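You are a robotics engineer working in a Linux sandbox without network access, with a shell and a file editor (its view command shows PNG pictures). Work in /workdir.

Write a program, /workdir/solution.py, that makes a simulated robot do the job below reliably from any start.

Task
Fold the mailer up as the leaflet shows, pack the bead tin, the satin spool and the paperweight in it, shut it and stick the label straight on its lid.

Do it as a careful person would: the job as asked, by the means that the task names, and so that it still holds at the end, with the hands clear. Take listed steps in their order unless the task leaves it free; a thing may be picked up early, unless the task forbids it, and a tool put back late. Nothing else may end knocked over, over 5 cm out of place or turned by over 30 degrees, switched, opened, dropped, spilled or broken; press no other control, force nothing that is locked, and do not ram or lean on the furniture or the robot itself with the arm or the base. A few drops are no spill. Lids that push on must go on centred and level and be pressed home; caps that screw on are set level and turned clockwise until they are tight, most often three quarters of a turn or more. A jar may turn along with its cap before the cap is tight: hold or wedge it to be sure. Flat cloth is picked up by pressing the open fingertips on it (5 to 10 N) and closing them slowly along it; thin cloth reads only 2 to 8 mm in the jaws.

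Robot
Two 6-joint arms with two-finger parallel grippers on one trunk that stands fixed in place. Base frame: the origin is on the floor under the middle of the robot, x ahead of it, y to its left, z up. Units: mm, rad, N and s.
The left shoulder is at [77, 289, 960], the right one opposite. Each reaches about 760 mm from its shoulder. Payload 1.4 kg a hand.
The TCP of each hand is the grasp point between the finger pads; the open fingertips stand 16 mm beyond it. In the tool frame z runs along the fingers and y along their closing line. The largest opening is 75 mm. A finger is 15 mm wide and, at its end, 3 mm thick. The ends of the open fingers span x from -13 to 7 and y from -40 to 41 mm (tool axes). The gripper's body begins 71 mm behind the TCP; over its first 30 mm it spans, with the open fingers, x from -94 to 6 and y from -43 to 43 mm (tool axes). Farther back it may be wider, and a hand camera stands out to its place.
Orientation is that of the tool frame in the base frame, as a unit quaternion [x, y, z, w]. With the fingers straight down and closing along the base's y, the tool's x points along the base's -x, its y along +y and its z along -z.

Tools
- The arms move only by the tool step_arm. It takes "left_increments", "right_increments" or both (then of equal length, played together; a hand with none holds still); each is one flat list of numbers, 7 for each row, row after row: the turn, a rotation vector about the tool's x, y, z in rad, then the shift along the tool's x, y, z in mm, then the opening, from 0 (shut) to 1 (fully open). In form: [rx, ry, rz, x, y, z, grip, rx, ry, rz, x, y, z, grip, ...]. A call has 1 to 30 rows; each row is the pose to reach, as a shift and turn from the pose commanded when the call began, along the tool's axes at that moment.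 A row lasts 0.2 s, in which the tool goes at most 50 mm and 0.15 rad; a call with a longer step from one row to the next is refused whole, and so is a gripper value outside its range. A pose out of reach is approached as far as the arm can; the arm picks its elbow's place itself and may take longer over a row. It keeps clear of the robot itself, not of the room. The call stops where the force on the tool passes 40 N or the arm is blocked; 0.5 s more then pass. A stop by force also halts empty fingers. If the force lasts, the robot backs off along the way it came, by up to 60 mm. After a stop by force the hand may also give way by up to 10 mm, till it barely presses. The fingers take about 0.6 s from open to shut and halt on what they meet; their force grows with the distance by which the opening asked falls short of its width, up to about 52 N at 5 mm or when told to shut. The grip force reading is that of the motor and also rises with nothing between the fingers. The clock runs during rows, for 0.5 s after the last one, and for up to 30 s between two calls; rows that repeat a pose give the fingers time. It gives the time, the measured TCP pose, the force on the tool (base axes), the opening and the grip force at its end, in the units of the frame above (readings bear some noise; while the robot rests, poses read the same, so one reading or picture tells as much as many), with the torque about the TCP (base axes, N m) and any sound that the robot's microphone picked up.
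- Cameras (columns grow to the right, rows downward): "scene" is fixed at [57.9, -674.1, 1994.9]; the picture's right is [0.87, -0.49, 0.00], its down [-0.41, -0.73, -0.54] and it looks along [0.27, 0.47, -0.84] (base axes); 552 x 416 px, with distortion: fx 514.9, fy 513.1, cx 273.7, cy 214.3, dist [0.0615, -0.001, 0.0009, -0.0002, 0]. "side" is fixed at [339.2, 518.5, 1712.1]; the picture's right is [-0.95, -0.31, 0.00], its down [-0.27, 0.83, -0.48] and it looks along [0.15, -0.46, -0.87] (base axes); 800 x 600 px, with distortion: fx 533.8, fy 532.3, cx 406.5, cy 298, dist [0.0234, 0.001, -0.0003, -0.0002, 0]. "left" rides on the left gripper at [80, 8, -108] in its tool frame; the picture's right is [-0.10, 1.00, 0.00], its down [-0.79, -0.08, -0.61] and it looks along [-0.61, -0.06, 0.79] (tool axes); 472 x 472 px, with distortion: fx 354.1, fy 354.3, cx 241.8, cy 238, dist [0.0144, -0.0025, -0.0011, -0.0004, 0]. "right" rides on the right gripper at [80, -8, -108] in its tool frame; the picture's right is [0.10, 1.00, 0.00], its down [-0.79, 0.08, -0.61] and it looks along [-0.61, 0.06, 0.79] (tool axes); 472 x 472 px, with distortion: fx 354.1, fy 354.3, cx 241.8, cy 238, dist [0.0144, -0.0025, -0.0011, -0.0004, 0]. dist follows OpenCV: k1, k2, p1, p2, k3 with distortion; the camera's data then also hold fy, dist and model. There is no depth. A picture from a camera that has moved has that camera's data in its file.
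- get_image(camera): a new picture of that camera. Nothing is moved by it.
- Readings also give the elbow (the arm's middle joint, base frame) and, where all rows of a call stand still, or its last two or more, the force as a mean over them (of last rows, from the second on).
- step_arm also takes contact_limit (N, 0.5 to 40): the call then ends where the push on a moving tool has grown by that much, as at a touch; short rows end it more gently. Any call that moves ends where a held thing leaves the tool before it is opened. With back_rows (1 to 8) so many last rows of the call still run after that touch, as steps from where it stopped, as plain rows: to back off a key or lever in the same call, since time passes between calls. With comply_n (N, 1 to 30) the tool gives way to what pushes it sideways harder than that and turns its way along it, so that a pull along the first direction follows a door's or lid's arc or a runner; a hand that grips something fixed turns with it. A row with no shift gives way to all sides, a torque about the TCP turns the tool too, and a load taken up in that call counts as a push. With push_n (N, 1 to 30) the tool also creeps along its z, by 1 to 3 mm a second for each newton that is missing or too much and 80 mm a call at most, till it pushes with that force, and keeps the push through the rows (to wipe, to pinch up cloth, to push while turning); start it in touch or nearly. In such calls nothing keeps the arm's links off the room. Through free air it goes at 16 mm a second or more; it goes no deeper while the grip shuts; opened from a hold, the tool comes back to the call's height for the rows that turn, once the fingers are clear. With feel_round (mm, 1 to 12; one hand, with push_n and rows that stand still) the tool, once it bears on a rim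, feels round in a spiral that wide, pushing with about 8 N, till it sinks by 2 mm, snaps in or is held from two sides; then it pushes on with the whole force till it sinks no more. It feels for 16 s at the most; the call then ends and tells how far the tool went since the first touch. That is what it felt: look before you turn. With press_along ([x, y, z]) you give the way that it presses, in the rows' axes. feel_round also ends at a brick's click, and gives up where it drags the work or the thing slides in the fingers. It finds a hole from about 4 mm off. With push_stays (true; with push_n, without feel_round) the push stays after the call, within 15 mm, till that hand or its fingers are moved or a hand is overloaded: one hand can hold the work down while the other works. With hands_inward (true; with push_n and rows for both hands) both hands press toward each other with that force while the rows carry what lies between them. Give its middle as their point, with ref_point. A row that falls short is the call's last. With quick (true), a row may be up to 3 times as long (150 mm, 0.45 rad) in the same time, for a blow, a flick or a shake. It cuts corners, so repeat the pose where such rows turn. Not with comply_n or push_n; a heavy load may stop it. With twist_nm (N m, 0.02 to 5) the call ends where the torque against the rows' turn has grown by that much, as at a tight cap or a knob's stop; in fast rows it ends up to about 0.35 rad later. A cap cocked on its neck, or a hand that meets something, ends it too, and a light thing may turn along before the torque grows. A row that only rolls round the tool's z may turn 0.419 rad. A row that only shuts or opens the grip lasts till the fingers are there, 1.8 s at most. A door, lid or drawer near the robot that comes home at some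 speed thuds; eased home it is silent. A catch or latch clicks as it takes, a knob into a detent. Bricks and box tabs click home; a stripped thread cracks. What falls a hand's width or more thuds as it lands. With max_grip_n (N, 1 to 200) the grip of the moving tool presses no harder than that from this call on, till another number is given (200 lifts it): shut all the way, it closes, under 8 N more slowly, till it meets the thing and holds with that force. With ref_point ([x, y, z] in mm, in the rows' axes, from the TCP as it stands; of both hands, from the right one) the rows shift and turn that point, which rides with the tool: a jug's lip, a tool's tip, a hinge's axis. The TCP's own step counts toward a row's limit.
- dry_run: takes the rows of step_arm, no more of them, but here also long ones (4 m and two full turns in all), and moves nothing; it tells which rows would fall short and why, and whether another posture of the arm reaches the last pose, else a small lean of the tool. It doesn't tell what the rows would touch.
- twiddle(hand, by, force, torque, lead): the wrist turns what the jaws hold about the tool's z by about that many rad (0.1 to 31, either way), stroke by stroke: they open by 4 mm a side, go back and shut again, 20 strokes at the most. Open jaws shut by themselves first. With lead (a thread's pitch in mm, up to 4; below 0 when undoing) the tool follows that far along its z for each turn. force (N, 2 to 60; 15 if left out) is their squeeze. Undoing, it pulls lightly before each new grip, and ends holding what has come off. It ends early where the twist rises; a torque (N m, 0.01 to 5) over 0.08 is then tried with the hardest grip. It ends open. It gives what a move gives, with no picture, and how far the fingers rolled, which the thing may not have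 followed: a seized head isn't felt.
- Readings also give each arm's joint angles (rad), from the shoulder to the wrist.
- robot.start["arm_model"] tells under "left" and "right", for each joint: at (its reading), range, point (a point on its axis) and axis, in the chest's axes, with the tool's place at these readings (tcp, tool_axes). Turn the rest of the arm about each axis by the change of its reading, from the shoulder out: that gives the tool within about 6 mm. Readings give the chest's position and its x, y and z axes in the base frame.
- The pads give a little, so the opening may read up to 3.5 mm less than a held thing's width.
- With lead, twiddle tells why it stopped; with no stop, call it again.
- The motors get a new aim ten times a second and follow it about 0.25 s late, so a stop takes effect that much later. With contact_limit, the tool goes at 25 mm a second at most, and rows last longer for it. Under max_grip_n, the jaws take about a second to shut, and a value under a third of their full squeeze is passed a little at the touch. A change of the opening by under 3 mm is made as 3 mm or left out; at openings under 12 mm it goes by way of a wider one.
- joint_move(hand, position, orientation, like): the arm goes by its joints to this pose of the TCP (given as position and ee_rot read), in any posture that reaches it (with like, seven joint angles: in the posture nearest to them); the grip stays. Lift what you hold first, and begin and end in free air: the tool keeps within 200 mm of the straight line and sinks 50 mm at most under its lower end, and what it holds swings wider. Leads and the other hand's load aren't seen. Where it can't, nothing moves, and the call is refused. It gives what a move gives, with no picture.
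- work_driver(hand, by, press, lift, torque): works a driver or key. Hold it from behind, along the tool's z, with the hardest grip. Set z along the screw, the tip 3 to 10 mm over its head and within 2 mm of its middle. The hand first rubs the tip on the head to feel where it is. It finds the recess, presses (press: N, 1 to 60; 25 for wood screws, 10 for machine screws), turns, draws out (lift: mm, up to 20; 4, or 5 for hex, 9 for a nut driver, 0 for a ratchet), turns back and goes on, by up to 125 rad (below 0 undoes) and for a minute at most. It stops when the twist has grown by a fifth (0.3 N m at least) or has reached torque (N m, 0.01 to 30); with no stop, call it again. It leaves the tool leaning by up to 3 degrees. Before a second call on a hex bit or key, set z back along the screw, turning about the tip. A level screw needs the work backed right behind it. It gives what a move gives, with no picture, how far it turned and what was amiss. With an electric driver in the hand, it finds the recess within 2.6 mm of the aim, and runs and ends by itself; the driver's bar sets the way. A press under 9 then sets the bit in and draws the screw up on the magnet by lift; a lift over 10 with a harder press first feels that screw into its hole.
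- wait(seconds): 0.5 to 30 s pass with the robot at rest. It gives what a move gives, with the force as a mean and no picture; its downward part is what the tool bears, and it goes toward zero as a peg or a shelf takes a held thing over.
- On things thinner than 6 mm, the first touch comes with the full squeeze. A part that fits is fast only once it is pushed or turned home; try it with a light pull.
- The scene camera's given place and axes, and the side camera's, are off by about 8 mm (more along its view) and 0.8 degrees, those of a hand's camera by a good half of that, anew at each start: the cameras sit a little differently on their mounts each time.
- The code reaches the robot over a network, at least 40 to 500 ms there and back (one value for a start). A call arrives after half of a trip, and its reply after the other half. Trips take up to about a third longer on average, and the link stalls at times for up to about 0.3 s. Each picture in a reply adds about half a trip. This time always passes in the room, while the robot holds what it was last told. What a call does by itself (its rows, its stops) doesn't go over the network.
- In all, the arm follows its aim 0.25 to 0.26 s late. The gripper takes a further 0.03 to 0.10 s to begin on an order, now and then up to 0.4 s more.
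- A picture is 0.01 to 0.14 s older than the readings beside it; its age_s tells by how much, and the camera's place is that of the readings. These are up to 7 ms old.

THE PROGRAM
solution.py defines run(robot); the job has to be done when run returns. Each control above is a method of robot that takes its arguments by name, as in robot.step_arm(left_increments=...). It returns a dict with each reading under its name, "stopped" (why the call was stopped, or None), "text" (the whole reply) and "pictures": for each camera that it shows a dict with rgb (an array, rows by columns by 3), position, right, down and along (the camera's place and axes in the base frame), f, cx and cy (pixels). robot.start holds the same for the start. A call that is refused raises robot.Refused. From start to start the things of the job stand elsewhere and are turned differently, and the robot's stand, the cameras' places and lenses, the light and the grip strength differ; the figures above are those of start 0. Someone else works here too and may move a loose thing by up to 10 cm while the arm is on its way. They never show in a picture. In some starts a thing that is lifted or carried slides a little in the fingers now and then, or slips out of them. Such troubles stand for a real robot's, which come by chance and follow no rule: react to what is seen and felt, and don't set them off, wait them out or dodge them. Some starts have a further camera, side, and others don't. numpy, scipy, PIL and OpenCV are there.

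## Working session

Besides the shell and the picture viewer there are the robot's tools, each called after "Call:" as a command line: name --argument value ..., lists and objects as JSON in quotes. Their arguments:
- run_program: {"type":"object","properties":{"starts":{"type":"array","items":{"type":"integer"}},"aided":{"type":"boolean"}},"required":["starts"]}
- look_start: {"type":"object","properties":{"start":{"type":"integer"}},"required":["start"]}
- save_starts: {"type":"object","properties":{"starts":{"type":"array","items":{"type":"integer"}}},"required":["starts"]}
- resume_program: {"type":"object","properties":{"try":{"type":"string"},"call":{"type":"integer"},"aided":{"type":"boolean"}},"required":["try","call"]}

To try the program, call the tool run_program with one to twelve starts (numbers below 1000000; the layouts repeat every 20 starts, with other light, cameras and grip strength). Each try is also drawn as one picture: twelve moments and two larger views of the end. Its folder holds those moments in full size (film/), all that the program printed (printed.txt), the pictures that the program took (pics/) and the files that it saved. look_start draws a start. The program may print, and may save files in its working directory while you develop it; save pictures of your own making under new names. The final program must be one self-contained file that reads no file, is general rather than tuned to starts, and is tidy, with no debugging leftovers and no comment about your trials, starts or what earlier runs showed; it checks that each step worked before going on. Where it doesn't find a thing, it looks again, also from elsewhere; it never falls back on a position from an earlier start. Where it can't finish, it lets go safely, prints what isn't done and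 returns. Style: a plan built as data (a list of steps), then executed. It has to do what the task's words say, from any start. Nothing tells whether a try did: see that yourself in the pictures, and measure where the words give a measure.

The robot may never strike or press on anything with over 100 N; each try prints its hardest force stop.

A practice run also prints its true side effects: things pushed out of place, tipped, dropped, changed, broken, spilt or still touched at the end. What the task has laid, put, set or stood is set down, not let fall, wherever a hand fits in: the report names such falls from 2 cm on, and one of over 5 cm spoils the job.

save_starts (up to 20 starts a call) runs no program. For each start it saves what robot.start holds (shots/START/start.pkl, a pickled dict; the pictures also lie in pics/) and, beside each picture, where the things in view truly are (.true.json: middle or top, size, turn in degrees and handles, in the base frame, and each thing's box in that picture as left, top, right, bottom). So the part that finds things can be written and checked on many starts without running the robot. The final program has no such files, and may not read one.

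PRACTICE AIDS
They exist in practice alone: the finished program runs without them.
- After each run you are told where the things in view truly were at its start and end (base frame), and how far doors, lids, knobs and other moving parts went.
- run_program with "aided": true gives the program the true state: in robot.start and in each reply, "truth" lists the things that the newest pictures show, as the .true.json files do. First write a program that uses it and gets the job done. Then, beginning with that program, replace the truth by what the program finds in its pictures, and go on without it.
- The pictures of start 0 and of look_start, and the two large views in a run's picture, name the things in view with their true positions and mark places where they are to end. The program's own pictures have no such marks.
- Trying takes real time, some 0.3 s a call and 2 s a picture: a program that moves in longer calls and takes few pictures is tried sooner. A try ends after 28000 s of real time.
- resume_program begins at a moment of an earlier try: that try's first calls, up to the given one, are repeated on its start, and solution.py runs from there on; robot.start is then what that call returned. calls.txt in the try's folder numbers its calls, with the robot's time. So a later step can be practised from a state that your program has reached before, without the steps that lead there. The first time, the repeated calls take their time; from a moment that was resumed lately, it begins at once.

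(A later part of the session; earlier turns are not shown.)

```bash
cd /workdir && cat src/15_cam.py src/40_job.py src/50_moves.py src/70_pack.py
```

```text
# ---------------------------------------------------------------- cameras

class Camera:
    """One picture with its lens and place."""

    def __init__(self, data):
        axes = np.array([data["right"], data["down"], data["along"]], float).T
        self.pose = Pose(data["position"], Rotation.from_matrix(axes).as_matrix())
        self.focal, self.centre = vec(data["f"], data.get("fy", data["f"])), vec(data["cx"], data["cy"])
        self.dist = np.array(data.get("dist", np.zeros(5)), float)
        self.rgb = np.ascontiguousarray(data["rgb"])
        logs = np.log(self.rgb.astype(np.float32) + 4)
        self.pink = logs[..., 0] + logs[..., 2] - 2 * logs[..., 1]
        dark = cv2.morphologyEx((self.rgb.max(axis=2) < 70).astype(np.uint8), cv2.MORPH_OPEN, np.ones((5, 5)))
        self.hidden = cv2.dilate(dark, np.ones((5, 5)))

    def at(self, pose):
        other = copy.copy(self)
        other.pose = pose
        return other

    def pixels(self, local):
        """Pixels of points given in the camera's own axes."""
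        x, y = (local[..., i] / np.maximum(local[..., 2], 1.0) for i in (0, 1))
        r2 = np.minimum(x * x + y * y, 3.0)
        k1, k2, p1, p2, _ = self.dist
        radial = 1 + k1 * r2 + k2 * r2 * r2
        return np.stack([x * radial + 2 * p1 * x * y + p2 * (r2 + 2 * x * x),
                         y * radial + 2 * p2 * x * y + p1 * (r2 + 2 * y * y)], axis=-1) * self.focal + self.centre

    def project(self, points):
        return self.pixels((np.asarray(points, float) - self.pose.p) @ self.pose.R)

    def on_level(self, pixels, z):
        """Where the pixels' rays meet a level plane."""
        K = np.array([[self.focal[0], 0, self.centre[0]], [0, self.focal[1], self.centre[1]], [0, 0, 1]])
        xy = cv2.undistortPoints(np.asarray(pixels, float).reshape(-1, 1, 2), K, self.dist).reshape(-1, 2)
        rays = np.c_[xy, np.ones(len(xy))] @ self.pose.R.T
        return self.pose.p + rays * (z - self.pose.p[2]) / rays[:, 2:]

    def sample(self, image, points, outside=0):
        """The image's values at a grid of points in space."""
        uv = self.project(points).astype(np.float32)
        return cv2.remap(image, uv[..., 0], uv[..., 1], cv2.INTER_LINEAR, borderValue=outside)

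    def card_edges(self, points, along, outward, reach):
        """Seek the step from card to no card across each projected edge point: (found, pixel, normal)."""
        uv = self.project(points)
        tangent = unit(self.project(points + 0.5 * along) - uv)
        normal = np.c_[-tangent[:, 1], tangent[:, 0]]
        normal *= np.sign(((self.project(points + outward) - uv) * normal).sum(axis=1))[:, None]
        t = np.arange(-reach - 1.5, reach + 1.6, 0.5)
        grid = (uv[:, None] + t[:, None] * normal[:, None])[..., ::-1].transpose(2, 0, 1)
        value, hidden = map_coordinates(self.pink, grid, order=1), map_coordinates(self.hidden, grid, order=0, cval=1) > 0
        step, t = np.where(hidden[:, :-6] | hidden[:, 6:], 0, value[:, :-6] - value[:, 6:]), t[3:-3]
        best = np.argmax(step * (1 - 0.3 * np.abs(t) / reach), axis=1)
        peak = step[np.arange(len(best)), best]
        weight = np.clip(step - 0.6 * peak[:, None], 0, None) * (np.abs(t - t[best, None]) < 3)
        offset = (weight * t).sum(axis=1) / (weight.sum(axis=1) + 1e-9)
        return peak > 0.2, uv + offset[:, None] * normal, normal


# ---------------------------------------------------------------- the job

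class Job(Machine):
    """What is known of the things, and the steps that are done to them."""

    def __init__(self, robot):
        super().__init__(robot)
        self.box = None             # the mailer's pose
        self.angles = dict.fromkeys(PANELS, 0.0)
        self.things = {}            # what else stands on the table
        self.down = 0               # how hard a hand pins the mailer
        self.fixed = {}             # the fixed cameras' true places

    def rest_pose(self, arm):
        return Pose((300, arm.side * 430, 960), hand(arm.side * 10))

    def park(self, *arms):
        self.play({arm: arm.sweep(self.rest_pose(arm), OPENING) for arm in arms})

    def find_blank(self):
        names = [name for name in self.robot.start["pictures"] if name not in ("left", "right")]
        self.park(*self.arms)
        cameras = [self.picture(name) for name in names]
        score, self.box = spot_blank(cameras)
        for name, camera in zip(names, cameras):
            self.fixed[name] = place_camera(camera, self.box, [np.zeros(6)], (14, 8, 5, 3), (0.015, 8))[1].pose

    def view_poses(self, arm, count):
        """Poses from which a hand sees the blank well, as unlike each other as its reach allows."""
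        rng = np.random.default_rng(0)
        poses = []
        for _ in range(600):
            R = hand(rng.uniform(-110, 110)) @ turn(Y, rng.uniform(-5, 35)) @ turn(X, rng.uniform(-25, 25))
            target = self.box((rng.uniform(-20, 90), rng.uniform(-60, 60), 0))
            pose = Pose(target - R @ (unit(vec(-0.4, 0, 0.92)) * rng.uniform(230, 300) + vec(80, 0, -124)), R)
            if pose.p[2] > 835 and pose.p[0] > 270 and self.box.inv()(pose.p)[0] < 150:
                poses.append(pose)
        q, room = arm.posture(poses)
        q = q[room > 0.12]
        scaled = q * vec(2, 2, 1.5, 2, 2, 1)
        chosen = [int(np.argmin(np.abs(q[:, 5]) + np.abs(q[:, 4] - 1.57)))]
        while len(chosen) < min(count, len(q)):
            chosen.append(int(np.linalg.norm(scaled[:, None] - scaled[chosen], axis=2).min(axis=1).argmax()))
        return q[sorted(chosen, key=lambda i: q[i, 5])]

    def calibrate(self, arm):
        views = []
        for q in self.view_poses(arm, 9):
            self.play({arm: arm.sweep_joints(q, opening=OPENING)})
            self.settle()
            camera = self.picture(arm.name).at(arm.pose * arm.true_mount())
            seeds = [vec(a, b, 0, 0, 0, 0) for a in (0, -2, 2) for b in (0, -2, 2)]
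            count, placed, edges = place_camera(camera, self.box, seeds, (30 if len(views) < 3 else 14, 14, 8, 5, 4))
            if count > 0.62:
                views.append((arm.q, arm.drift, placed, edges))
                misfit = fit_arm(arm, views, self.box)
        ends = finger_ends([v[2] for v in views], arm.true_mount())
        misfit = fit_arm(arm, views, self.box, ends)
        LOG(arm.name, len(views), round(misfit, 2), (arm.errors - ARM_PRIOR[0]) / ARM_PRIOR[1])
        self.park(arm)

    # ------------------------------------------------------------ moving about

    def other(self, arm):
        return self.right if arm is self.left else self.left

    def room(self, arm, rows, angles=None, touching=(), other_rows=None, finger=0, slack=6):
        """For each thing, the room round an arm in each of these rows. The fingers, or one, may meet the touching panels."""
        centres, radii = balls = arm_balls(arm, rows)
        free = hand_balls(arm.side)[:FINGER_BALLS, 4] * finger >= 0
        room = {name: (thing.distance(centres) - radii)[:, FINGER_BALLS * (name in touching):].min(axis=1) for name, thing in self.things.items()}
        room["table"] = (centres[..., 2] - radii - TABLE)[:, FINGER_BALLS:].min(axis=1)
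        for name, pose in panel_poses(self.box, {**self.angles, **(angles or {})}).items():
            gaps = Slab(pose, PANELS[name][3], 0, CARD).distance(centres) - radii
            gaps[:, :FINGER_BALLS] += slack + 1000 * free * (name in touching)
            room[name] = gaps.min(axis=1)
        sent = arm_balls(arm, rows, sent=True)
        room["stand"] = (PLINTH.distance(sent[0]) - radii).min(axis=1)
        room["trunk"] = (TRUNK.distance(sent[0]) - radii)[:, :-10].min(axis=1)
        if other_rows != []:
            other = self.other(arm)
            other_rows = other_rows or [(other.aim, other.grip, other.wrench)]
            theirs, theirs_sent = arm_balls(other, other_rows), arm_balls(other, other_rows, sent=True)
            room["other arm"] = np.min([gap(balls, theirs), gap(sent, theirs) + 4, gap(balls, theirs_sent) + 4, gap(sent, theirs_sent) + 4], axis=0)
        return room

    def clearance(self, arm, rows, **options):
        """The least room round an arm along these rows, and what it is to."""
        return min((gaps.min(), name) for name, gaps in self.room(arm, rows, **options).items())

    def travel(self, arm, pose, opening=None):
        """Take a hand through free air to a pose, by the first way that leaves room."""
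        def aside(p, back, up, *level):
            return p.shifted(vec(*level or (0, 0), up) - back * p.R[:, 2])

        here, rng, ways = arm.goal, np.random.default_rng(0), [[]]
        for shift in ((0, 60), (70, 0), (50, 80), (0, 150)):
            ways += [[aside(here, *shift)], [aside(pose, *shift)], [aside(here, *shift), aside(pose, *shift)]]
        for i in range(90):
            out, back = (aside(p, *rng.uniform((0, 0, -70, -90), (70, 110, 40, 90))) for p in (here, pose))
            ways.append([[out], [back], [out, back], [out, self.rest_pose(arm), back]][i % 4])
        best = (-np.inf, None, None)
        for way in ways:
            q, joints = arm.posture(way + [pose])
            if joints[-1] < 0.03:
                raise Failed(f"the {arm.name} hand cannot reach {pose.p.round()}")
            if joints[:-1].min(initial=1) > 0.05:
                rows = arm.sweep_joints(*q, opening=opening)
                room = self.room(arm, rows)
                lack = {name: (gaps - np.minimum(16, self.ramp(arm, rows, gaps))).min() for name, gaps in room.items()}
                best = max(best, (min(lack.values()), min(lack, key=lack.get), rows), key=lambda b: b[0])
                if best[0] > -2:
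                    break
        if best[0] < -2: LOG('   travel', arm.name, round(best[0]), best[1])
        self.play({arm: best[2]})

    def ramp(self, arm, rows, gaps):
        """The room that a way should leave in each row: what it has at its ends, and more with the distance from them."""
        tips = arm.chain(np.array([row[0] for row in rows]))[0]
        return np.minimum(*[gaps[end] + 0.1 * np.linalg.norm(tips - tips[end], axis=1) for end in (0, -1)])

    def crease(self, name, along=0.0):
        """A crease's frame as it stands now, moved along the crease."""
        return panel_poses(self.box, self.angles)[PANELS[name][0]] * crease_frame(name) * Pose((0, along, 0))

    def key_rows(self, arm, keys):
        """Rows for a list of Keys, and the least room that the joints have in them."""
        q, room = arm.posture([key.pose for key in keys])
        return [(a, key.opening / OPENING, key.press.wrench(key.pose)) for a, key in zip(q, keys)], room

    def rate(self, arm, keys, touching):
        """How much room a stroke leaves, and to what."""
        rows, joints = self.key_rows(arm, keys)
        if joints.min() < 0.04:
            return -100.0, "reach"
        return min([(joints.min() * 150, "joints")] + [self.clearance(arm, [row], angles=key.angles, touching=touching, other_rows=[])
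                                                       for row, key in zip(rows, keys)])

    def pins(self, spots, down, work):
        """Keys in which fingertips bear on one of these spots, each with how near the work comes to shifting it."""
        leans = [(0, 0)] + [(lean, towards) for lean in (18, 36) for towards in range(0, 360, 45)]
        hands = [(hand(yaw, *lean), 0) for yaw in range(-120, 121, 30) for lean in leans]
        hands += [(hand(yaw) @ turn(Y, lean), opening) for yaw in range(-135, 136, 15) for lean in (-30, -15, 0, 15, 30, 42) for opening in PINS]
        keys = [Key(Pose((x, y, CARD + 6 * abs(R[2, 0]) + 2.7 * abs(R[2, 1])), R), opening) for x, y in spots for R, opening in hands]
        tips = np.array([key.pose(np.outer((-0.5, 0.5), Y) * key.opening) for key in keys])
        on_card = np.min([Slab(Pose(), PANELS[name][3], -99, 99).distance(tips) for name in self.lying(work)], axis=0).max(axis=1) < -7
        places, forces = np.array([key.pose(key.press.at) for key in work]), np.array([key.press.force for key in work])
        strain = np.abs(np.cross(places - self.box(tips.mean(axis=1))[:, None], forces)[..., 2]).max(axis=1)
        strain /= down * np.array([20 + key.opening / 2 for key in keys])
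        for wall in (name for name in PANELS if PANELS[name][0] == "floor"):
            edge = self.crease(wall)
            lifting = (np.cross(places - edge.p, forces) @ edge.R[:, 1]).max()
            strain = np.maximum(strain, lifting / (160 + 0.7 * down * np.maximum(0, -edge.inv()(self.box(tips))[..., 0]).mean(axis=1)))
        return [(Key(self.box * keys[i].pose, keys[i].opening), strain[i]) for i in np.nonzero(on_card & (strain < 1.15))[0]]

    def pinches(self, arm):
        """Keys in which a hand takes the standing front wall by its faces, as for pins."""
        keys = [self.astride("front wall", (-106, arm.side * y), turn(Y, -90) @ hand(yaw) @ turn(Y, lean), {"front wall": 86}, 22)
                for y in (0, 18, 35, 50) for yaw in (-90, 90) for lean in (-30, -15, 0, 15, 30, 45)]
        for key in keys:
            key.pinch = True
        return [(key, 0.0) for key in keys]

    def lying(self, work):
        """The panels that stay flat on the table during a stroke."""
        poses = panel_poses(self.box, {**self.angles, **next(key for key in work if key.peak).angles})
        return [name for name, pose in poses.items() if pose(np.c_[PANELS[name][3], np.zeros(len(PANELS[name][3]))])[:, 2].max() < TABLE + 4]

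    def best_pin(self, arm, spots, down, work):
        """How well, and in what Key, a hand can best hold the mailer while the other works: at a spot, or else by the front wall."""
        options = self.pins(spots, down, work) if spots else self.pinches(arm)
        if not options:
            return -np.inf, None
        rows, joints = self.key_rows(arm, [key.backed(up) for up in (0, 45) for key, _ in options])
        fit = np.nonzero(joints.reshape(2, -1).min(axis=0) > 0.1)[0]
        if not len(fit):
            return -np.inf, None
        keys, strain = zip(*[options[i] for i in fit])
        hardest = max(work, key=lambda key: np.linalg.norm(key.press.force[:2]))
        rows = [(*rows[i][:2], self.bracing(key.pose, down, hardest).wrench(key.pose)) for i, key in zip(fit, keys)]
        work_rows, touching = self.key_rows(self.other(arm), work)[0], self.lying(work) + ["front wall"] * (not spots)
        rooms = [self.room(arm, rows, key.angles, touching, [] if i else work_rows, slack=0) for i, key in enumerate(work[::4] + [key for key in work if key.peak])]
        room = np.min([gaps for room in rooms for gaps in room.values()], axis=0)
        score = np.minimum(room, 16) + 0.05 * room - 6 * np.array(strain)
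        score -= [10 * (1 + key.pose.R[2, 2]) + 0.08 * max(0, arm.side * (self.box.p[1] - key.pose.p[1])) for key in keys]
        best = score.argmax()
        P = self.box.inv() * keys[best].pose; LOG('   pin', arm.name, P.p, keys[best].opening, P.R[:, 0], P.R[:, 2], 'twist', round(strain[best], 2), min((round(g[best]), n) for r in rooms for n, g in r.items()))
        return score[best], keys[best]

    def bracing(self, pose, down, key):
        """What a pinning hand presses with, so as to take most of what the other hand pushes with."""
        push = key.press.force * vec(1, 1, 0)
        share = np.clip(1 - 0.35 * down / (np.linalg.norm(push) + 1e-6), 0.4, 1)
        return Press(-down * Z - share * push, torque=-share * np.cross(key.pose(key.press.at) - pose.p, push) * Z)

    # ------------------------------------------------------------ packing

    def pack(self, name, y, layer):
        """Take a thing from the board and set it down in the mailer."""
        item, arm, tilt = self.items[name], self.right, turn(Y, -18)
        place = Key(self.box * Pose((-2, y, CARD + 18 * layer + 6), hand(90) @ tilt), 0)
        picks = [(arm, Key(Pose(item.p - 12 * Z, hand(yaw) @ tilt), OPENING), abs(yaw - 90 - self.box.yaw) / 60)
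                 for yaw in wrap(item.yaw + np.arange(0, 360, 90 if name == "paperweight" else 15))]
        LOG('  place', self.rate(arm, [Key(place.pose.shifted(u * Z), 56) for u in (0, 30, 60)], ["floor"]))
        pick = self.reach(arm, self.best_key(picks, ["board"])[1]); show(self, 'at', arm)
        self.move(arm, 0.0, *[pick.pose] * 7, max_grip_n=20); show(self, 'grip', arm); width = arm.opening
        arm.load = 28.0
        self.move(arm, pick.pose.shifted(70 * Z), step=12); show(self, 'up', arm)
        over = place.pose.shifted(self.box.R @ vec(-10, 0, 82 - 18 * layer))
        self.travel(arm, over)
        near = place.pose.shifted(12 * Z)
        self.move(arm, place.pose.shifted((64 - 18 * layer) * Z), near, near, step=8); show(self, 'over', arm)
        down = place.pose.shifted(near.p - arm.pose.p)
        self.move(arm, down, down.shifted(-3 * Z), down.shifted(-3 * Z), step=3); show(self, 'down', arm)
        arm.load = 0.0
        self.move(arm, width + 9, *[arm.goal] * 3, down.shifted((64 - 18 * layer) * Z), over, step=10, max_grip_n=200); show(self, 'out', arm)
        self.travel(arm, self.rest_pose(arm))
```

```bash
cd /workdir && sed -n 1,215p src/60_fold.py
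```

```text
    # ------------------------------------------------------------ ways to fold

    def follow(self, arm, keys, step=4.0):
        """Play a stroke; the other hand, if it pins the mailer, braces against it."""
        rows = {arm: arm.line(*[stop for key in keys for stop in (key.opening, key.press, key.pose)], step=step)}
        if self.down:
            holder = self.other(arm)
            rows[holder], pose = [], holder.goal
            for q, _, wrench in rows[arm]:
                brace = self.bracing(pose, self.down, Key(Pose(arm.true_chain(q)[0]), 0, Press(wrench[:3])))
                rows[holder].append((holder.aim, holder.grip, brace.wrench(pose)))
        try:
            return self.play(rows)
        except Slipped:
            return self.follow(arm, keys[-1:] * 3)

    def pin(self, arm, key, down):
        """Hold the mailer down with the fingertips."""
        self.travel(arm, key.backed(45).pose, key.opening)
        self.move(arm, key.backed(8).pose, step=10)
        if key.pinch:
            self.move(arm, key.pose, key.pose, 0.0, *[key.pose] * 4, step=4)
        self.move(arm, key.pose, Press(-down * Z), key.pose, key.pose, step=3)
        self.down = down

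    def unpin(self, arm, key):
        if key.pinch:
            self.move(arm, Press(), arm.goal, arm.goal, key.opening, *[arm.goal] * 3)
        self.move(arm, Press(), arm.goal, arm.goal.shifted(6 * Z), arm.goal.shifted(-45 * arm.goal.R[:, 2]), step=8)
        self.down = 0

    def catch_key(self, name, along, length, R, angle, out=0.0, up=0.0, squeeze=0.0, down=0.0, lift=0.0):
        """The outer fingertip of the open hand against a panel's far edge. R is given in the crease's frame."""
        crease, opening = self.crease(name, along), 24.0
        corner = vec(-6 * np.sign(R[2, 0]) * min(1, 7 * abs(R[2, 0])), opening / 2 * np.sign(R[0, 1]), 0)
        radial = vec(cosd(angle), 0, sind(angle))
        edge = length * radial + vec(out, 0, up - CARD / 2 + 2.7 * abs(R[2, 1]))
        force = lift * np.cross(radial, Y) - squeeze * radial - down * Z
        return Key(crease * Pose(edge - R @ corner, R), opening, Press(crease.R @ force, corner), {name: angle})

    def touch_keys(self, name, spot, Rs, opening, finger, angles, moment=0.0, about=None):
        """For each of these turns of the hand, the Key with a fingertip (0: both) at a spot of a panel, where it touches
        the face or its rim, and presses so as to turn the crease named by about. A moment below 0 is one on the inner face."""
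        poses = panel_poses(self.box, {**self.angles, **angles})
        panel, crease = poses[name], poses[PANELS[about or name][0]] * crease_frame(about or name)
        way = np.copysign(1, moment)
        panel = panel * Pose((0, 0, CARD * (way < 0)), np.diag([1, 1, way]))
        points, directions = np.hstack([finger_edges(opening, side) for side in ((finger,) if finger else (-1, 1))])
        face = COVER if name == "lid" and self.angles["tuck"] < 20 else PANELS[name][3]
        tip, outline, each = vec(0, opening / 2 * finger, 0), Slab(Pose(), face, -99, 99), np.arange(len(Rs))
        local = vec(*spot, 0) + (points - tip) @ Rs.swapaxes(1, 2) @ panel.R
        beyond = local[..., :2] @ outline.normals.T - outline.offsets
        heights = np.where(beyond.max(axis=2) <= 0, local[..., 2], -1000)
        first, near = heights.argmax(axis=1), heights > heights.max(axis=1, keepdims=True) - 0.3
        places, at = panel((*spot, 0)) - np.outer(heights[each, first], panel.R[:, 2]) - Rs @ tip, near @ points / near.sum(axis=1)[:, None]
        places[:, 2] = np.maximum(places[:, 2], TABLE - (Rs[:, 2] @ points.T).min(axis=1))
        rims = np.cross(Z, outline.normals[beyond[each, first].argmax(axis=1)] @ np.eye(2, 3)) @ panel.R.T
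        across = unit(np.cross(rims, (Rs @ directions[first, :, None])[..., 0]))
        normals = np.where(points[first, 2:] < 0, across * np.sign(across @ panel.R[:, 2:]), panel.R[:, 2])
        levers = way * np.cross(places + (Rs @ at[..., None])[..., 0] - crease.p, crease.R[:, 1])
        slants = np.degrees(np.arccos(np.clip((normals * unit(levers)).sum(axis=1), -1, 1)))
        ways = unit(normals + 0.22 * unit(levers))
        forces = ways * abs(moment) / np.maximum((ways * levers).sum(axis=1), 0.4 * np.linalg.norm(levers, axis=1))[:, None]
        return [Key(Pose(p, R), opening, Press(f, a), angles, slant) for p, R, f, a, slant in zip(places, Rs, forces, at, slants)]

    def best_turns(self, arm, stages, touching, finger, other_rows, depth):
        """From Keys for each stage of a stroke, choose one a stage: with room, square to the panel, and turning little."""
        totals, paths, last = None, None, None
        for keys in stages:
            keys = [key for key in keys if key.slant < 58 and key.press.at[2] > -depth and key.pose((0, 0, -85))[2] > TABLE + 25]
            rows, joints = self.key_rows(arm, keys) if keys else ([], np.zeros(0))
            fit = np.nonzero(joints > 0.08)[0]
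            if not len(fit):
                return np.inf, None
            keys, rows = [keys[i] for i in fit], [rows[i] for i in fit]
            room = np.min([120 * joints[fit], *self.room(arm, rows, keys[0].angles, touching, other_rows, finger).values()], axis=0)
            costs = np.maximum(0, 22 - room) ** 2 / 12 + [max(0, key.slant - 15) ** 2 / 90 + (key.press.at[2] / 12) ** 2 for key in keys]
            q = np.array([row[0] for row in rows])
            if paths is None:
                totals, paths = costs, [[key] for key in keys]
            else:
                change = (((q[:, None] - last)[..., 3:] / 0.3) ** 2).sum(axis=2)
                both = totals + change + 0.1 * change ** 2
                totals, paths = costs + both.min(axis=1), [paths[i] + [key] for i, key in zip(both.argmin(axis=1), keys)]
            last = q
        return totals.min() / len(stages), paths[totals.argmin()]

    def push_keys(self, arm, name, spot, about, peak, grip, bends, touching, other_rows):
        """A stroke that folds a crease up to the peak and lets it spring back: (cost, keys). Panels between bend under load."""
        start = self.angles[about]
        moment = strength(about) * (1 if peak > start else -0.4)

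        def keys_at(Rs, a, load):
            angles = {about: a, **bends(a, load)}
            return self.touch_keys(name, spot, Rs, *grip, angles, float(load) * moment, about)

        radius = crease_frame(about).inv()((*spot, 0))[0]
        angles = self.to_and_fro(start, peak, max(7, np.degrees(10 / radius)))
        marks = np.linspace(min(angles)[0], max(angles)[0], 3 + int(abs(peak - start) / 28))
        loads = np.interp(marks, *np.transpose(sorted(angles[:np.argmax([load for _, load in angles]) + 1])))
        cost, path = self.best_turns(arm, [keys_at(self.box.R @ HANDS, *state) for state in zip(marks, loads)], touching, grip[1], other_rows, 15 if "ear" in name else 32)
        if path is None:
            return cost, None
        turns = Slerp(marks, Rotation.from_matrix([key.pose.R for key in path]))
        keys = [keys_at(turns([a]).as_matrix(), a, load)[0] for a, load in angles]
        keys[[a for a, _ in angles].index(peak)].peak = True
        return cost + max(0, 8 - self.rate(arm, keys, touching)[0]) ** 2 / 12, keys

    def push(self, places, about, peak, pin_spots, grips=((0, 0),), bends=lambda a, load: {}, also=(), dwell=0, down=14.0):
        """Fold a crease by pushing at one of these (arm, panel, spot), while the other hand pins the mailer."""
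        tried = [(*self.push_keys(arm, name, spot, about, peak, grip, bends, [name, *also], []), arm, name, spot, grip)
                 for arm, name, spot in places for grip in grips]
        best = (np.inf,)
        for cost, keys, arm, name, spot, grip in sorted(tried, key=lambda t: t[0])[:6]:
            if cost + 2 < best[0]:
                holder = self.other(arm)
                score, pin = self.best_pin(holder, pin_spots, down, keys)
                if pin and score < 8:
                    cost, keys = self.push_keys(arm, name, spot, about, peak, grip, bends, [name, *also], self.key_rows(holder, [pin])[0])
                    score, pin = self.best_pin(holder, pin_spots, down, keys) if keys else (-np.inf, None)
                best = min(best, (cost + max(0, 16 - score) ** 2 / 20, arm, keys, pin, name, grip, score), key=lambda b: b[0])
        LOG('  push', about, round(peak), [round(t[0], 1) for t in tried], best[0], best[4:], best[0] < 99 and (best[1].name, self.rate(best[1], best[2], [best[4], *also]), 'slant', [round(k.slant) for k in best[2][2::3]]))
        if best[0] > 60:
            raise Failed(f"there is no room to fold the {about}")
        self.perform(*best[1:4], down, dwell)

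    def stroke(self, options, touching, spots, down=14.0, at_peak=None):
        """Of these (arm, keys), play the one that leaves most room, while the other hand pins the mailer at one of the spots."""
        rated = sorted(((*self.rate(arm, keys, touching), i) for i, (arm, keys) in enumerate(options)), key=lambda r: -min(r[0], 16) + 0.01 * r[2])
        best = (-np.inf,)
        for room, what, i in rated[:5]:
            if min(room, 16) > best[0] + 2 and room > -20:
                arm, keys = options[i]
                score, pin = self.best_pin(self.other(arm), spots, down, keys)
                best = max(best, (min(room, score, 16), i, pin, room, what), key=lambda b: b[0])
        LOG('  stroke', touching, best[:2], best[3:], [(round(r[0]), r[1], r[2]) for r in rated[:6]])
        if best[0] < -8:
            raise Failed(f"there is no room to fold the {touching[0]}")
        self.perform(*options[best[1]], best[2], down, at_peak=at_peak)

    def enter(self, arm, keys):
        """Begin a stroke. If it begins by catching an edge, do that till the edge stays on the fingertip. Tells which Key is next."""
        held = [i + 1 for i, key in enumerate(keys) if key.holds]
        for _ in range(5):
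            self.travel(arm, keys[0].pose, keys[0].opening)
            if not held:
                return 1
            self.follow(arm, keys[1:held[0]]); show(self,'caught',arm)
            if np.linalg.norm(arm.pose.p - arm.goal.p) < 14:
                return held[0]
            self.move(arm, arm.goal.shifted(20 * Z), Press(), arm.goal.shifted(25 * Z), step=8)
        raise Failed("the card's edge keeps slipping off the finger")

    def track(self, arm, keys):
        """Play a stroke a little at a time, and aim off by what the fingertips are found to miss. Tells how far off."""
        off = np.zeros(3)
        parts = np.array_split(np.array(keys), (len(keys) + 1) // 2)
        for i, part in enumerate(parts + [keys[-1:] * 2] * 3):
            self.follow(arm, [key.aimed(off) for key in part]); (i % PARTS == 0 or i >= len(parts) - 1) and show(self,str([round(v) for k,v in (part[-1].angles or {}).items()][:2]),arm)
            miss, way = part[-1].pose.p - arm.pose.p, unit(part[-1].press.force)
            if i >= len(parts) - 1 and miss @ way < 2.5:
                break
            off = off + 0.7 * miss
            across = off - off @ way * way
            off = np.clip(off @ way, -15, 40) * way + across / max(1, np.linalg.norm(across) / 14)
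        return off

    def perform(self, arm, keys, pin, down, dwell=0, at_peak=None):
        """Pin the mailer, play a stroke with a pause at its peak, and take both hands away."""
        holder, top = self.other(arm), [key.peak for key in keys].index(True) + 1
        self.pin(holder, pin, down); show(self,'pin',holder)
        off = self.track(arm, keys[self.enter(arm, keys):top])
        if dwell:
            self.read(self.robot.wait(seconds=dwell))
        rest = [key.aimed(off * 0.5 ** (i + 1)) for i, key in enumerate(keys[top:])]
        if at_peak:
            at_peak(arm)
        self.follow(arm, rest, step=7); show(self,'off')
        self.angles.update({name: max(self.angles[name], rest_after(a)) for name, a in keys[top - 1].angles.items()})
        self.travel(arm, self.rest_pose(arm))
        self.unpin(holder, pin)
        self.travel(holder, self.rest_pose(holder))

    def to_and_fro(self, start, peak, short=8.0):
        """Angles up from a little short of where a crease rests and back to short of where it will, with the share of its full load."""
        if peak < start:
            out = [(a, np.clip((a - start) / (peak - start), 0, 1)) for a in np.linspace(start + short, peak, 6)]
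            return out + out[-2:0:-1]
        rest = max(start, rest_after(peak))
        up = np.linspace(start - short if start else 0, peak, 2 + int((peak - start) / 11))
        back = np.linspace(peak, rest - short, 3 + int((peak - rest) / 14))[1:]
        return [(a, np.clip((a - start) / (peak_for(start) - start), 0, 1)) for a in up] + [(a, max(0, (a - rest) / (peak - rest))) for a in back]

    def lift_keys(self, name, along, length, R, peak):
        """Catch a flat panel's far edge with a fingertip, lift it till it takes a set, and let it down again."""
        key, lift = partial(self.catch_key, name, along, length, R), strength(name) / length
        keys = [key(0, 5, 30), key(0, 5, 5), key(0, 5), key(0, 5, 0, 0, 4), key(0, 0, 0, 11, 4), key(0, 0, 0, 11, 4)]
        for a in np.arange(0, peak + 1, 7):
            keys.append(key(a, 0, 0, np.interp(a, (0, 7, 30, 60), (9, 8, 5.5, 2.5)), 0, lift * min(1, a / 14)))
            keys[-1].holds, keys[-1].peak = a == 21, a == peak
        rest = rest_after(peak)
        return keys + [key(a, 0, 0, 2) for a in np.linspace(peak, rest, 4)[1:]] + [key(rest), key(rest, 7)]

    def around(self, keys, away):
        """A stroke with its way in from above and its way out."""
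        return [keys[0].shifted(away + 30 * Z), keys[0].shifted(away), *keys, keys[-1].shifted(away), keys[-1].shifted(away + 30 * Z)]

    def astride(self, name, spot, R, angles, opening=0.0, force=(0, 0, 0)):
        """The Key with the pads either side of a panel's spot. R is given in the flat blank's frame."""
        panel = panel_poses(self.box, {**self.angles, **angles})[name]
        return Key(panel * Pose(vec(*spot, CARD / 2) - R @ PAD, R), opening, Press(panel.R @ force, PAD), angles)

    def handle_keys(self, wall, ear, tilt, spins, peak):
        """Lift an ear, pinch it, raise the wall by it, and leave the ear flat again."""
```

```bash
cd /workdir && sed -n 215,410p src/60_fold.py
```

```text
        """Lift an ear, pinch it, raise the wall by it, and leave the ear flat again."""
        (x, y), crease = np.sign(PANELS[ear][1]), self.crease(ear)
        spot, start, keys = (x * 95, y * 112), self.angles[ear], []

        def leaning(lean, spin=0):
            return turn(Y, lean) @ hand(-90 * y) @ turn(Y, x * spin)

        def pinch(a, e, spin, load=0.0, opening=0.0):
            force = turn(X, -y * e) @ Z * load * strength(wall) / 41
            return self.astride(ear, spot, crease_frame(ear).R @ leaning(90, spin), {wall: a, ear: e}, opening, force)

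        if start < 10:
            start, keys = 8, self.lift_keys(ear, 11 * x * y, 50.4, leaning(10), 28)
            keys[10].peak = False
        for t in np.linspace(0, 1, 6):
            a, R = start - 8 + t * (tilt + 8 - start), leaning(10 + t * (80 - tilt))
            keys += self.touch_keys(ear, crease_frame(ear)((47 - 12 * t, (11 - 18 * t) * x * y, 0))[:2], (crease.R @ R)[None], 24, np.sign(R[0, 1]), {ear: a}, min(1, 2 * t) * strength(ear))
            if len(keys) == 1:
                keys = self.around(keys, 4 * crease.R[:, 0])[:3]
        low = self.angles[wall]
        near = pinch(low, tilt, spins[0], opening=14)
        keys += [near.shifted(near.pose.R[:, 1] * 5 * np.sign(near.pose.R[2, 1]))] + [pinch(low, tilt, spins[0])] * 4
        flat = 0
        for a, load in self.to_and_fro(low, peak, -4)[1:]:
            flat = max(flat, (a - low) / (peak - low))
            keys.append(pinch(a, tilt - (tilt + 12) * flat ** 1.5, spins[0] + (spins[1] - spins[0]) * flat, load))
            keys[-1].peak = a == peak
        free = pinch(a, 0, spins[1], opening=20)
        return keys + [pinch(a, 0, spins[1]), free, free, free.shifted(-45 * free.pose.R[:, 2])]

    def start_wall(self, wall):
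        """Raise a flat wall part way by one of its ears."""
        ears = [f"{side} {wall.split()[0]} ear" for side in ("left", "right")]
        x = np.sign(PANELS[wall][1][0])
        options = [(arm, self.handle_keys(wall, ear, tilt, spins, 100)) for tilt in (48, 58) for spins in product((20, 0), (45, 60, 75, 30)) for arm, ear in zip(self.arms, ears)]
        self.stroke(options, ears + [wall], [(x * u, v) for u in (35, 22, 10, -10) for v in (-70, -45, -20, 0, 20, 45, 70)], 16)

    def flap_spots(self):
        return [(x, s * y) for x in (-15, 15) for y in (40, 130, 160, 185) for s in (-1, 1)]

    def raise_front(self, peak, dwell=0):
        places = [(arm, "front wall", (-101, y)) for arm in self.arms for y in (-28, 28)]
        self.push(places, "front wall", peak, self.flap_spots(), ((24, 1), (24, -1)), dwell=dwell, down=20)

    def lift_back(self, peak):
        """Push at the tuck flap, as long as the lid hangs over the back wall."""
        places = [(arm, "lid", (x, arm.side * 55)) for arm in self.arms for x in (238, 250)]
        self.push(places, "back wall", peak, self.flap_spots(), bends=lambda a, load: {"lid": self.angles["lid"] + 8 * load}, also=["tuck"])

    def raise_back(self, peak, dwell=0):
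        """Push at the lid's root. The lid comes to lie on the front wall, which bends it back."""
        def bends(a, load):
            root, front = HALF_X + WALL * cosd(a), self.angles["front wall"]
            over = np.degrees(np.arctan2(WALL * (sind(front) - sind(a)) + 3, -HALF_X - WALL * cosd(front) - root)) % 360
            return {"lid": min(self.angles["lid"], over - a) if a > 120 else self.angles["lid"]}

        places = [(arm, "lid", (x, arm.side * y)) for arm in self.arms for x, y in ((130, 62), (142, 62), (130, 40))]
        self.push(places, "back wall", peak, self.flap_spots(), bends=bends, also=["left lid wing", "right lid wing"], dwell=dwell, down=18)

    def fold_ear(self, ear, peak, dwell=0):
        """Push at the ear's foot, where that does not tip its wall."""
        x, y = np.sign(PANELS[ear][1])
        self.push([(arm, ear, (x * 63, y * 127)) for arm in self.arms], ear, peak, self.flap_spots(), dwell=dwell, down=12)

    def flap_angles(self, side, outer, rolled):
        return {side + " outer wall": outer, side + " wall top": rolled / 2, side + " inner wall": rolled / 2}

    def start_side(self, side):
        """Catch a side flap's far edge and crease its inner wall."""
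        s, inner = 1 if side == "left" else -1, side + " inner wall"
        strokes = [self.lift_keys(inner, along, 61.4, turn(Y, 10) @ hand(-90 * s), 77) for along in (0, -12, 12)]
        self.stroke([(getattr(self, side), keys + [keys[-1].backed(45)]) for keys in strokes], [inner], self.flap_spots(), 16)

    def roll_keys(self, side, x, pitch):
        """Push a side flap up and over with the inner finger, and bring it down towards the outer one. A flap that has been
        rolled before and has sprung up again is stood upright by the outer finger."""
        s, inner, outer = 1 if side == "left" else -1, side + " inner wall", side + " outer wall"
        low, bent, crease = self.angles[outer], self.angles[inner] + self.angles[side + " wall top"], self.crease(outer)
        states = [(low, bent - 10, 0), (low, bent, 0), (low, bent + 10, 0.5)] + [(a, bent + 22, 1) for a in np.linspace(low + 2, 91, 3 + int((91 - low) / 9))]
        again = bent > 75
        keys = []
        for a, b, load in states * (not again) + [(91, b, 1) for b in np.arange(172, bent + (-6 if again else 26), -8)[::-1]]:
            lean = np.interp(a + b, (45, 120, 195, 245), (34, 20, 18, 0))
            R = crease.R @ turn(Y, lean) @ hand(-90 * s) @ turn(Y, np.interp(a, (5, 70), (0, -pitch)))
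            finger = -np.sign((crease.R.T @ R)[0, 1])
            spot = np.interp(a, (5, 70), (x / 2, x)), s * np.interp(a + b, (40, 70, 140, 185, 215, 270), (207, 198, 198, 207, 207, 192))
            key, = self.touch_keys(inner, spot, R[None], 0, finger, self.flap_angles(side, a, b), load * strength(outer), outer if a < 91 else inner)
            tip, reach = key.pose.p, (0.5 - crease.inv()(key.pose.p)[0]) / cosd(lean)
            key.opening = np.interp(a + b, (70, 140), (14, 60)) if a < 91 else min(72, reach + np.interp(b, (80, 100), (15, 0)))
            key.press.at[1] += key.opening / 2 * finger
            key.pose.p = tip - R @ vec(0, key.opening / 2 * finger, 0)
            if a == 91:
                key.press.force = key.press.force * Z - 2.3 * crease.R[:, 0]
            keys.append(key)
        if again:
            keys = [Key(hinge(crease.p, crease.R[:, 1], 91 - a) * keys[0].pose, keys[0].opening, angles=self.flap_angles(side, a, bent))
                    for a in np.arange(low - 6, 88, 8)] + keys
        keys[-1].peak = True
        free = Key(keys[-1].pose.shifted(3 * crease.R[:, 0]), 26, angles=keys[-1].angles)
        return [keys[0].backed(35), keys[0].backed(15)] + keys + [free, free.shifted(45 * Z - 25 * free.pose.R[:, 2])]

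    def nibble(self, arm):
        """Pinch a rolled side till its tabs are over their slots, wipe down it, and ease off so that they can sink in."""
        for opening, force, count in ((0.0, 0, 12), (0.0, 8, 4), (8.5, 8, 10), (8.5, 0, 3), (11.0, 0, 7), (14.0, 0, 6)):
            try:
                self.move(arm, opening, Press(-force * Z), *[arm.goal if force else Pose(arm.pose.p, arm.goal.R)] * count)
            except Slipped:
                pass
            show(self, 'nib %d %d ff%.1f' % (opening, force, self.reply[arm.name + '_finger_force']), arm)

    def roll_side(self, side):
        self.stroke([(getattr(self, side), self.roll_keys(side, x, pitch)) for x in (-18, -26, -10) for pitch in (20, 26, 32)],
                    [f"{side} {name}" for name in ("inner wall", "wall top", "outer wall", "front ear", "back ear")], None, 8, self.nibble)

    def slide(self, target):
        """Slide the mailer over the table, with two fingertips on each of its side flaps."""
        start, keys = self.box, {}
        for arm in self.arms:
            grips = [Pose((0, arm.side * y, CARD + 6 * abs(R[2, 0])), R) for y in (115, 135, 180, 200) for yaw in range(-120, 121, 15)
                     for R in (hand(yaw) @ turn(Y, lean) for lean in (0, 15, -15, 30))]
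            scores = []
            for self.box in (target, start):
                rows, joints = self.key_rows(arm, [Key(self.box * grip, PINS[1]).backed(up) for up in (0, 45) for grip in grips])
                scores += [joints * 100, *self.room(arm, rows, touching=[n for n in PANELS if "wall" in n and arm.name in n], other_rows=[]).values()]
            scores = np.minimum(np.reshape(scores, (-1, len(grips))).min(axis=0), 20) - [10 * grip.R[2, 2] + 0.02 * abs(grip.p[1]) for grip in grips]
            keys[arm] = grips[scores.argmax()]
            LOG('  slide', arm.name, scores.max(), keys[arm].p, keys[arm].R[:, 1], keys[arm].R[:, 2])
        for arm, grip in keys.items():
            self.pin(arm, Key(start * grip, PINS[1]), 6)
        count = 2 + int(max(np.linalg.norm((target * grip).p - (start * grip).p) for grip in keys.values()) / 4)
        rows = {}
        for arm, grip in keys.items():
            way = [start.towards(target, t) * grip for t in np.linspace(0, 1, count)]
            rows[arm] = arm.line(Press(2.5 * unit(way[-1].p - way[0].p) - 6 * Z), *way, way[-1])
        self.play(rows)
        for _ in range(3):
            lags = {arm: ((target * grip).p - arm.pose.p) * vec(1, 1, 0) for arm, grip in keys.items()}
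            LOG('   lag', *lags.values())
            if np.linalg.norm(list(lags.values()), axis=1).max() > 3:
                self.play({arm: arm.line(*[arm.goal.shifted(lag)] * 2, step=4) for arm, lag in lags.items()})
        self.play({arm: arm.line(Press(-6 * Z), *[Pose((*arm.pose.p[:2], arm.goal.p[2]), arm.goal.R)] * 2, step=5) for arm in self.arms})
        self.box = target
        for arm in self.arms:
            self.unpin(arm, Key(arm.goal, PINS[1]))
            self.travel(arm, self.rest_pose(arm))

    def best_key(self, options, touching):
        """Of these (arm, key, cost), the one with most room at the key and on the way to it."""
        best = (-np.inf,)
        for arm in self.arms:
            mine = [(key, cost) for a, key, cost in options if a is arm]
            if mine:
                rows, joints = self.key_rows(arm, [key.backed(up) for up in (0, 45) for key, _ in mine])
                room = np.min([100 * joints, *self.room(arm, rows, touching=touching).values()], axis=0).reshape(2, -1).min(axis=0)
                scores = np.minimum(room, 18) - [cost for _, cost in mine]
                best = max(best, (scores.max(), arm, mine[scores.argmax()][0]), key=lambda b: b[0])
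        LOG('  best_key', round(best[0], 1), best[1].name, (self.box.inv() * best[2].pose).p, (self.box.inv() * best[2].pose).R.T.ravel())
        if best[0] < -8:
            raise Failed(f"there is no room at the {touching[0]}")
        return best[1:]

    def reach(self, arm, key):
        """Bring the fingertips to a key along the fingers, having made up for what they miss by just before it."""
        self.travel(arm, key.backed(45).pose, key.opening)
        self.move(arm, key.backed(10).pose, key.backed(10).pose, step=10)
        key = key.aimed(key.backed(10).pose.p - arm.pose.p)
        self.move(arm, key.pose, key.pose, step=4)
        return key

    def seat(self, side, force=18):
        """Press on a rolled side, so that its tabs go all the way into their slots."""
        s = 1 if side == "left" else -1
        keys = [(arm, Key(self.box * Pose((x, s * 82, WALL + CARD + 1), hand(yaw) @ turn(X, lean)), 0), abs(lean) / 5 + abs(x) / 10)
                for arm in self.arms for x in (0, -15, -28) for yaw in (-90, -70, 70, 90) for lean in (-12, 0, 12)]
        arm, key = self.best_key(keys, [f"{side} {name}" for name in ("wall top", "inner wall", "outer wall", "front ear", "back ear")])
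        key = self.reach(arm, key); show(self, 'seat', arm)
        for f in (6, 12, force, force):
            self.move(arm, Press(-f * Z), *[key.pose] * 5); show(self, 'seat%d' % f, arm)
        self.unpin(arm, key); show(self, 'off')
        self.travel(arm, self.rest_pose(arm))

    def drag(self, target):
        """Take the mailer by its front wall and slide it."""
        start, options = self.box, []
        for arm in self.arms:
            for key, _ in self.pinches(arm):
                joints = arm.posture([target * start.inv() * key.pose])[1][0]
                options.append((arm, key, 10 * (1 + key.pose.R[2, 2]) + 200 * max(0, 0.1 - joints)))
        arm, key = self.best_key(options, ["front wall"])
        key = self.reach(arm, key)
        self.move(arm, 0.0, *[key.pose] * 5); show(self, 'pinched', arm)
        end = target * start.inv() * key.pose
        self.move(arm, end, end, end, step=6, swing=2); show(self, 'dragged', arm)
        self.box = target
        self.move(arm, key.opening, *[end] * 3, end.shifted(-45 * end.R[:, 2]), step=10)
        self.travel(arm, self.rest_pose(arm))
```

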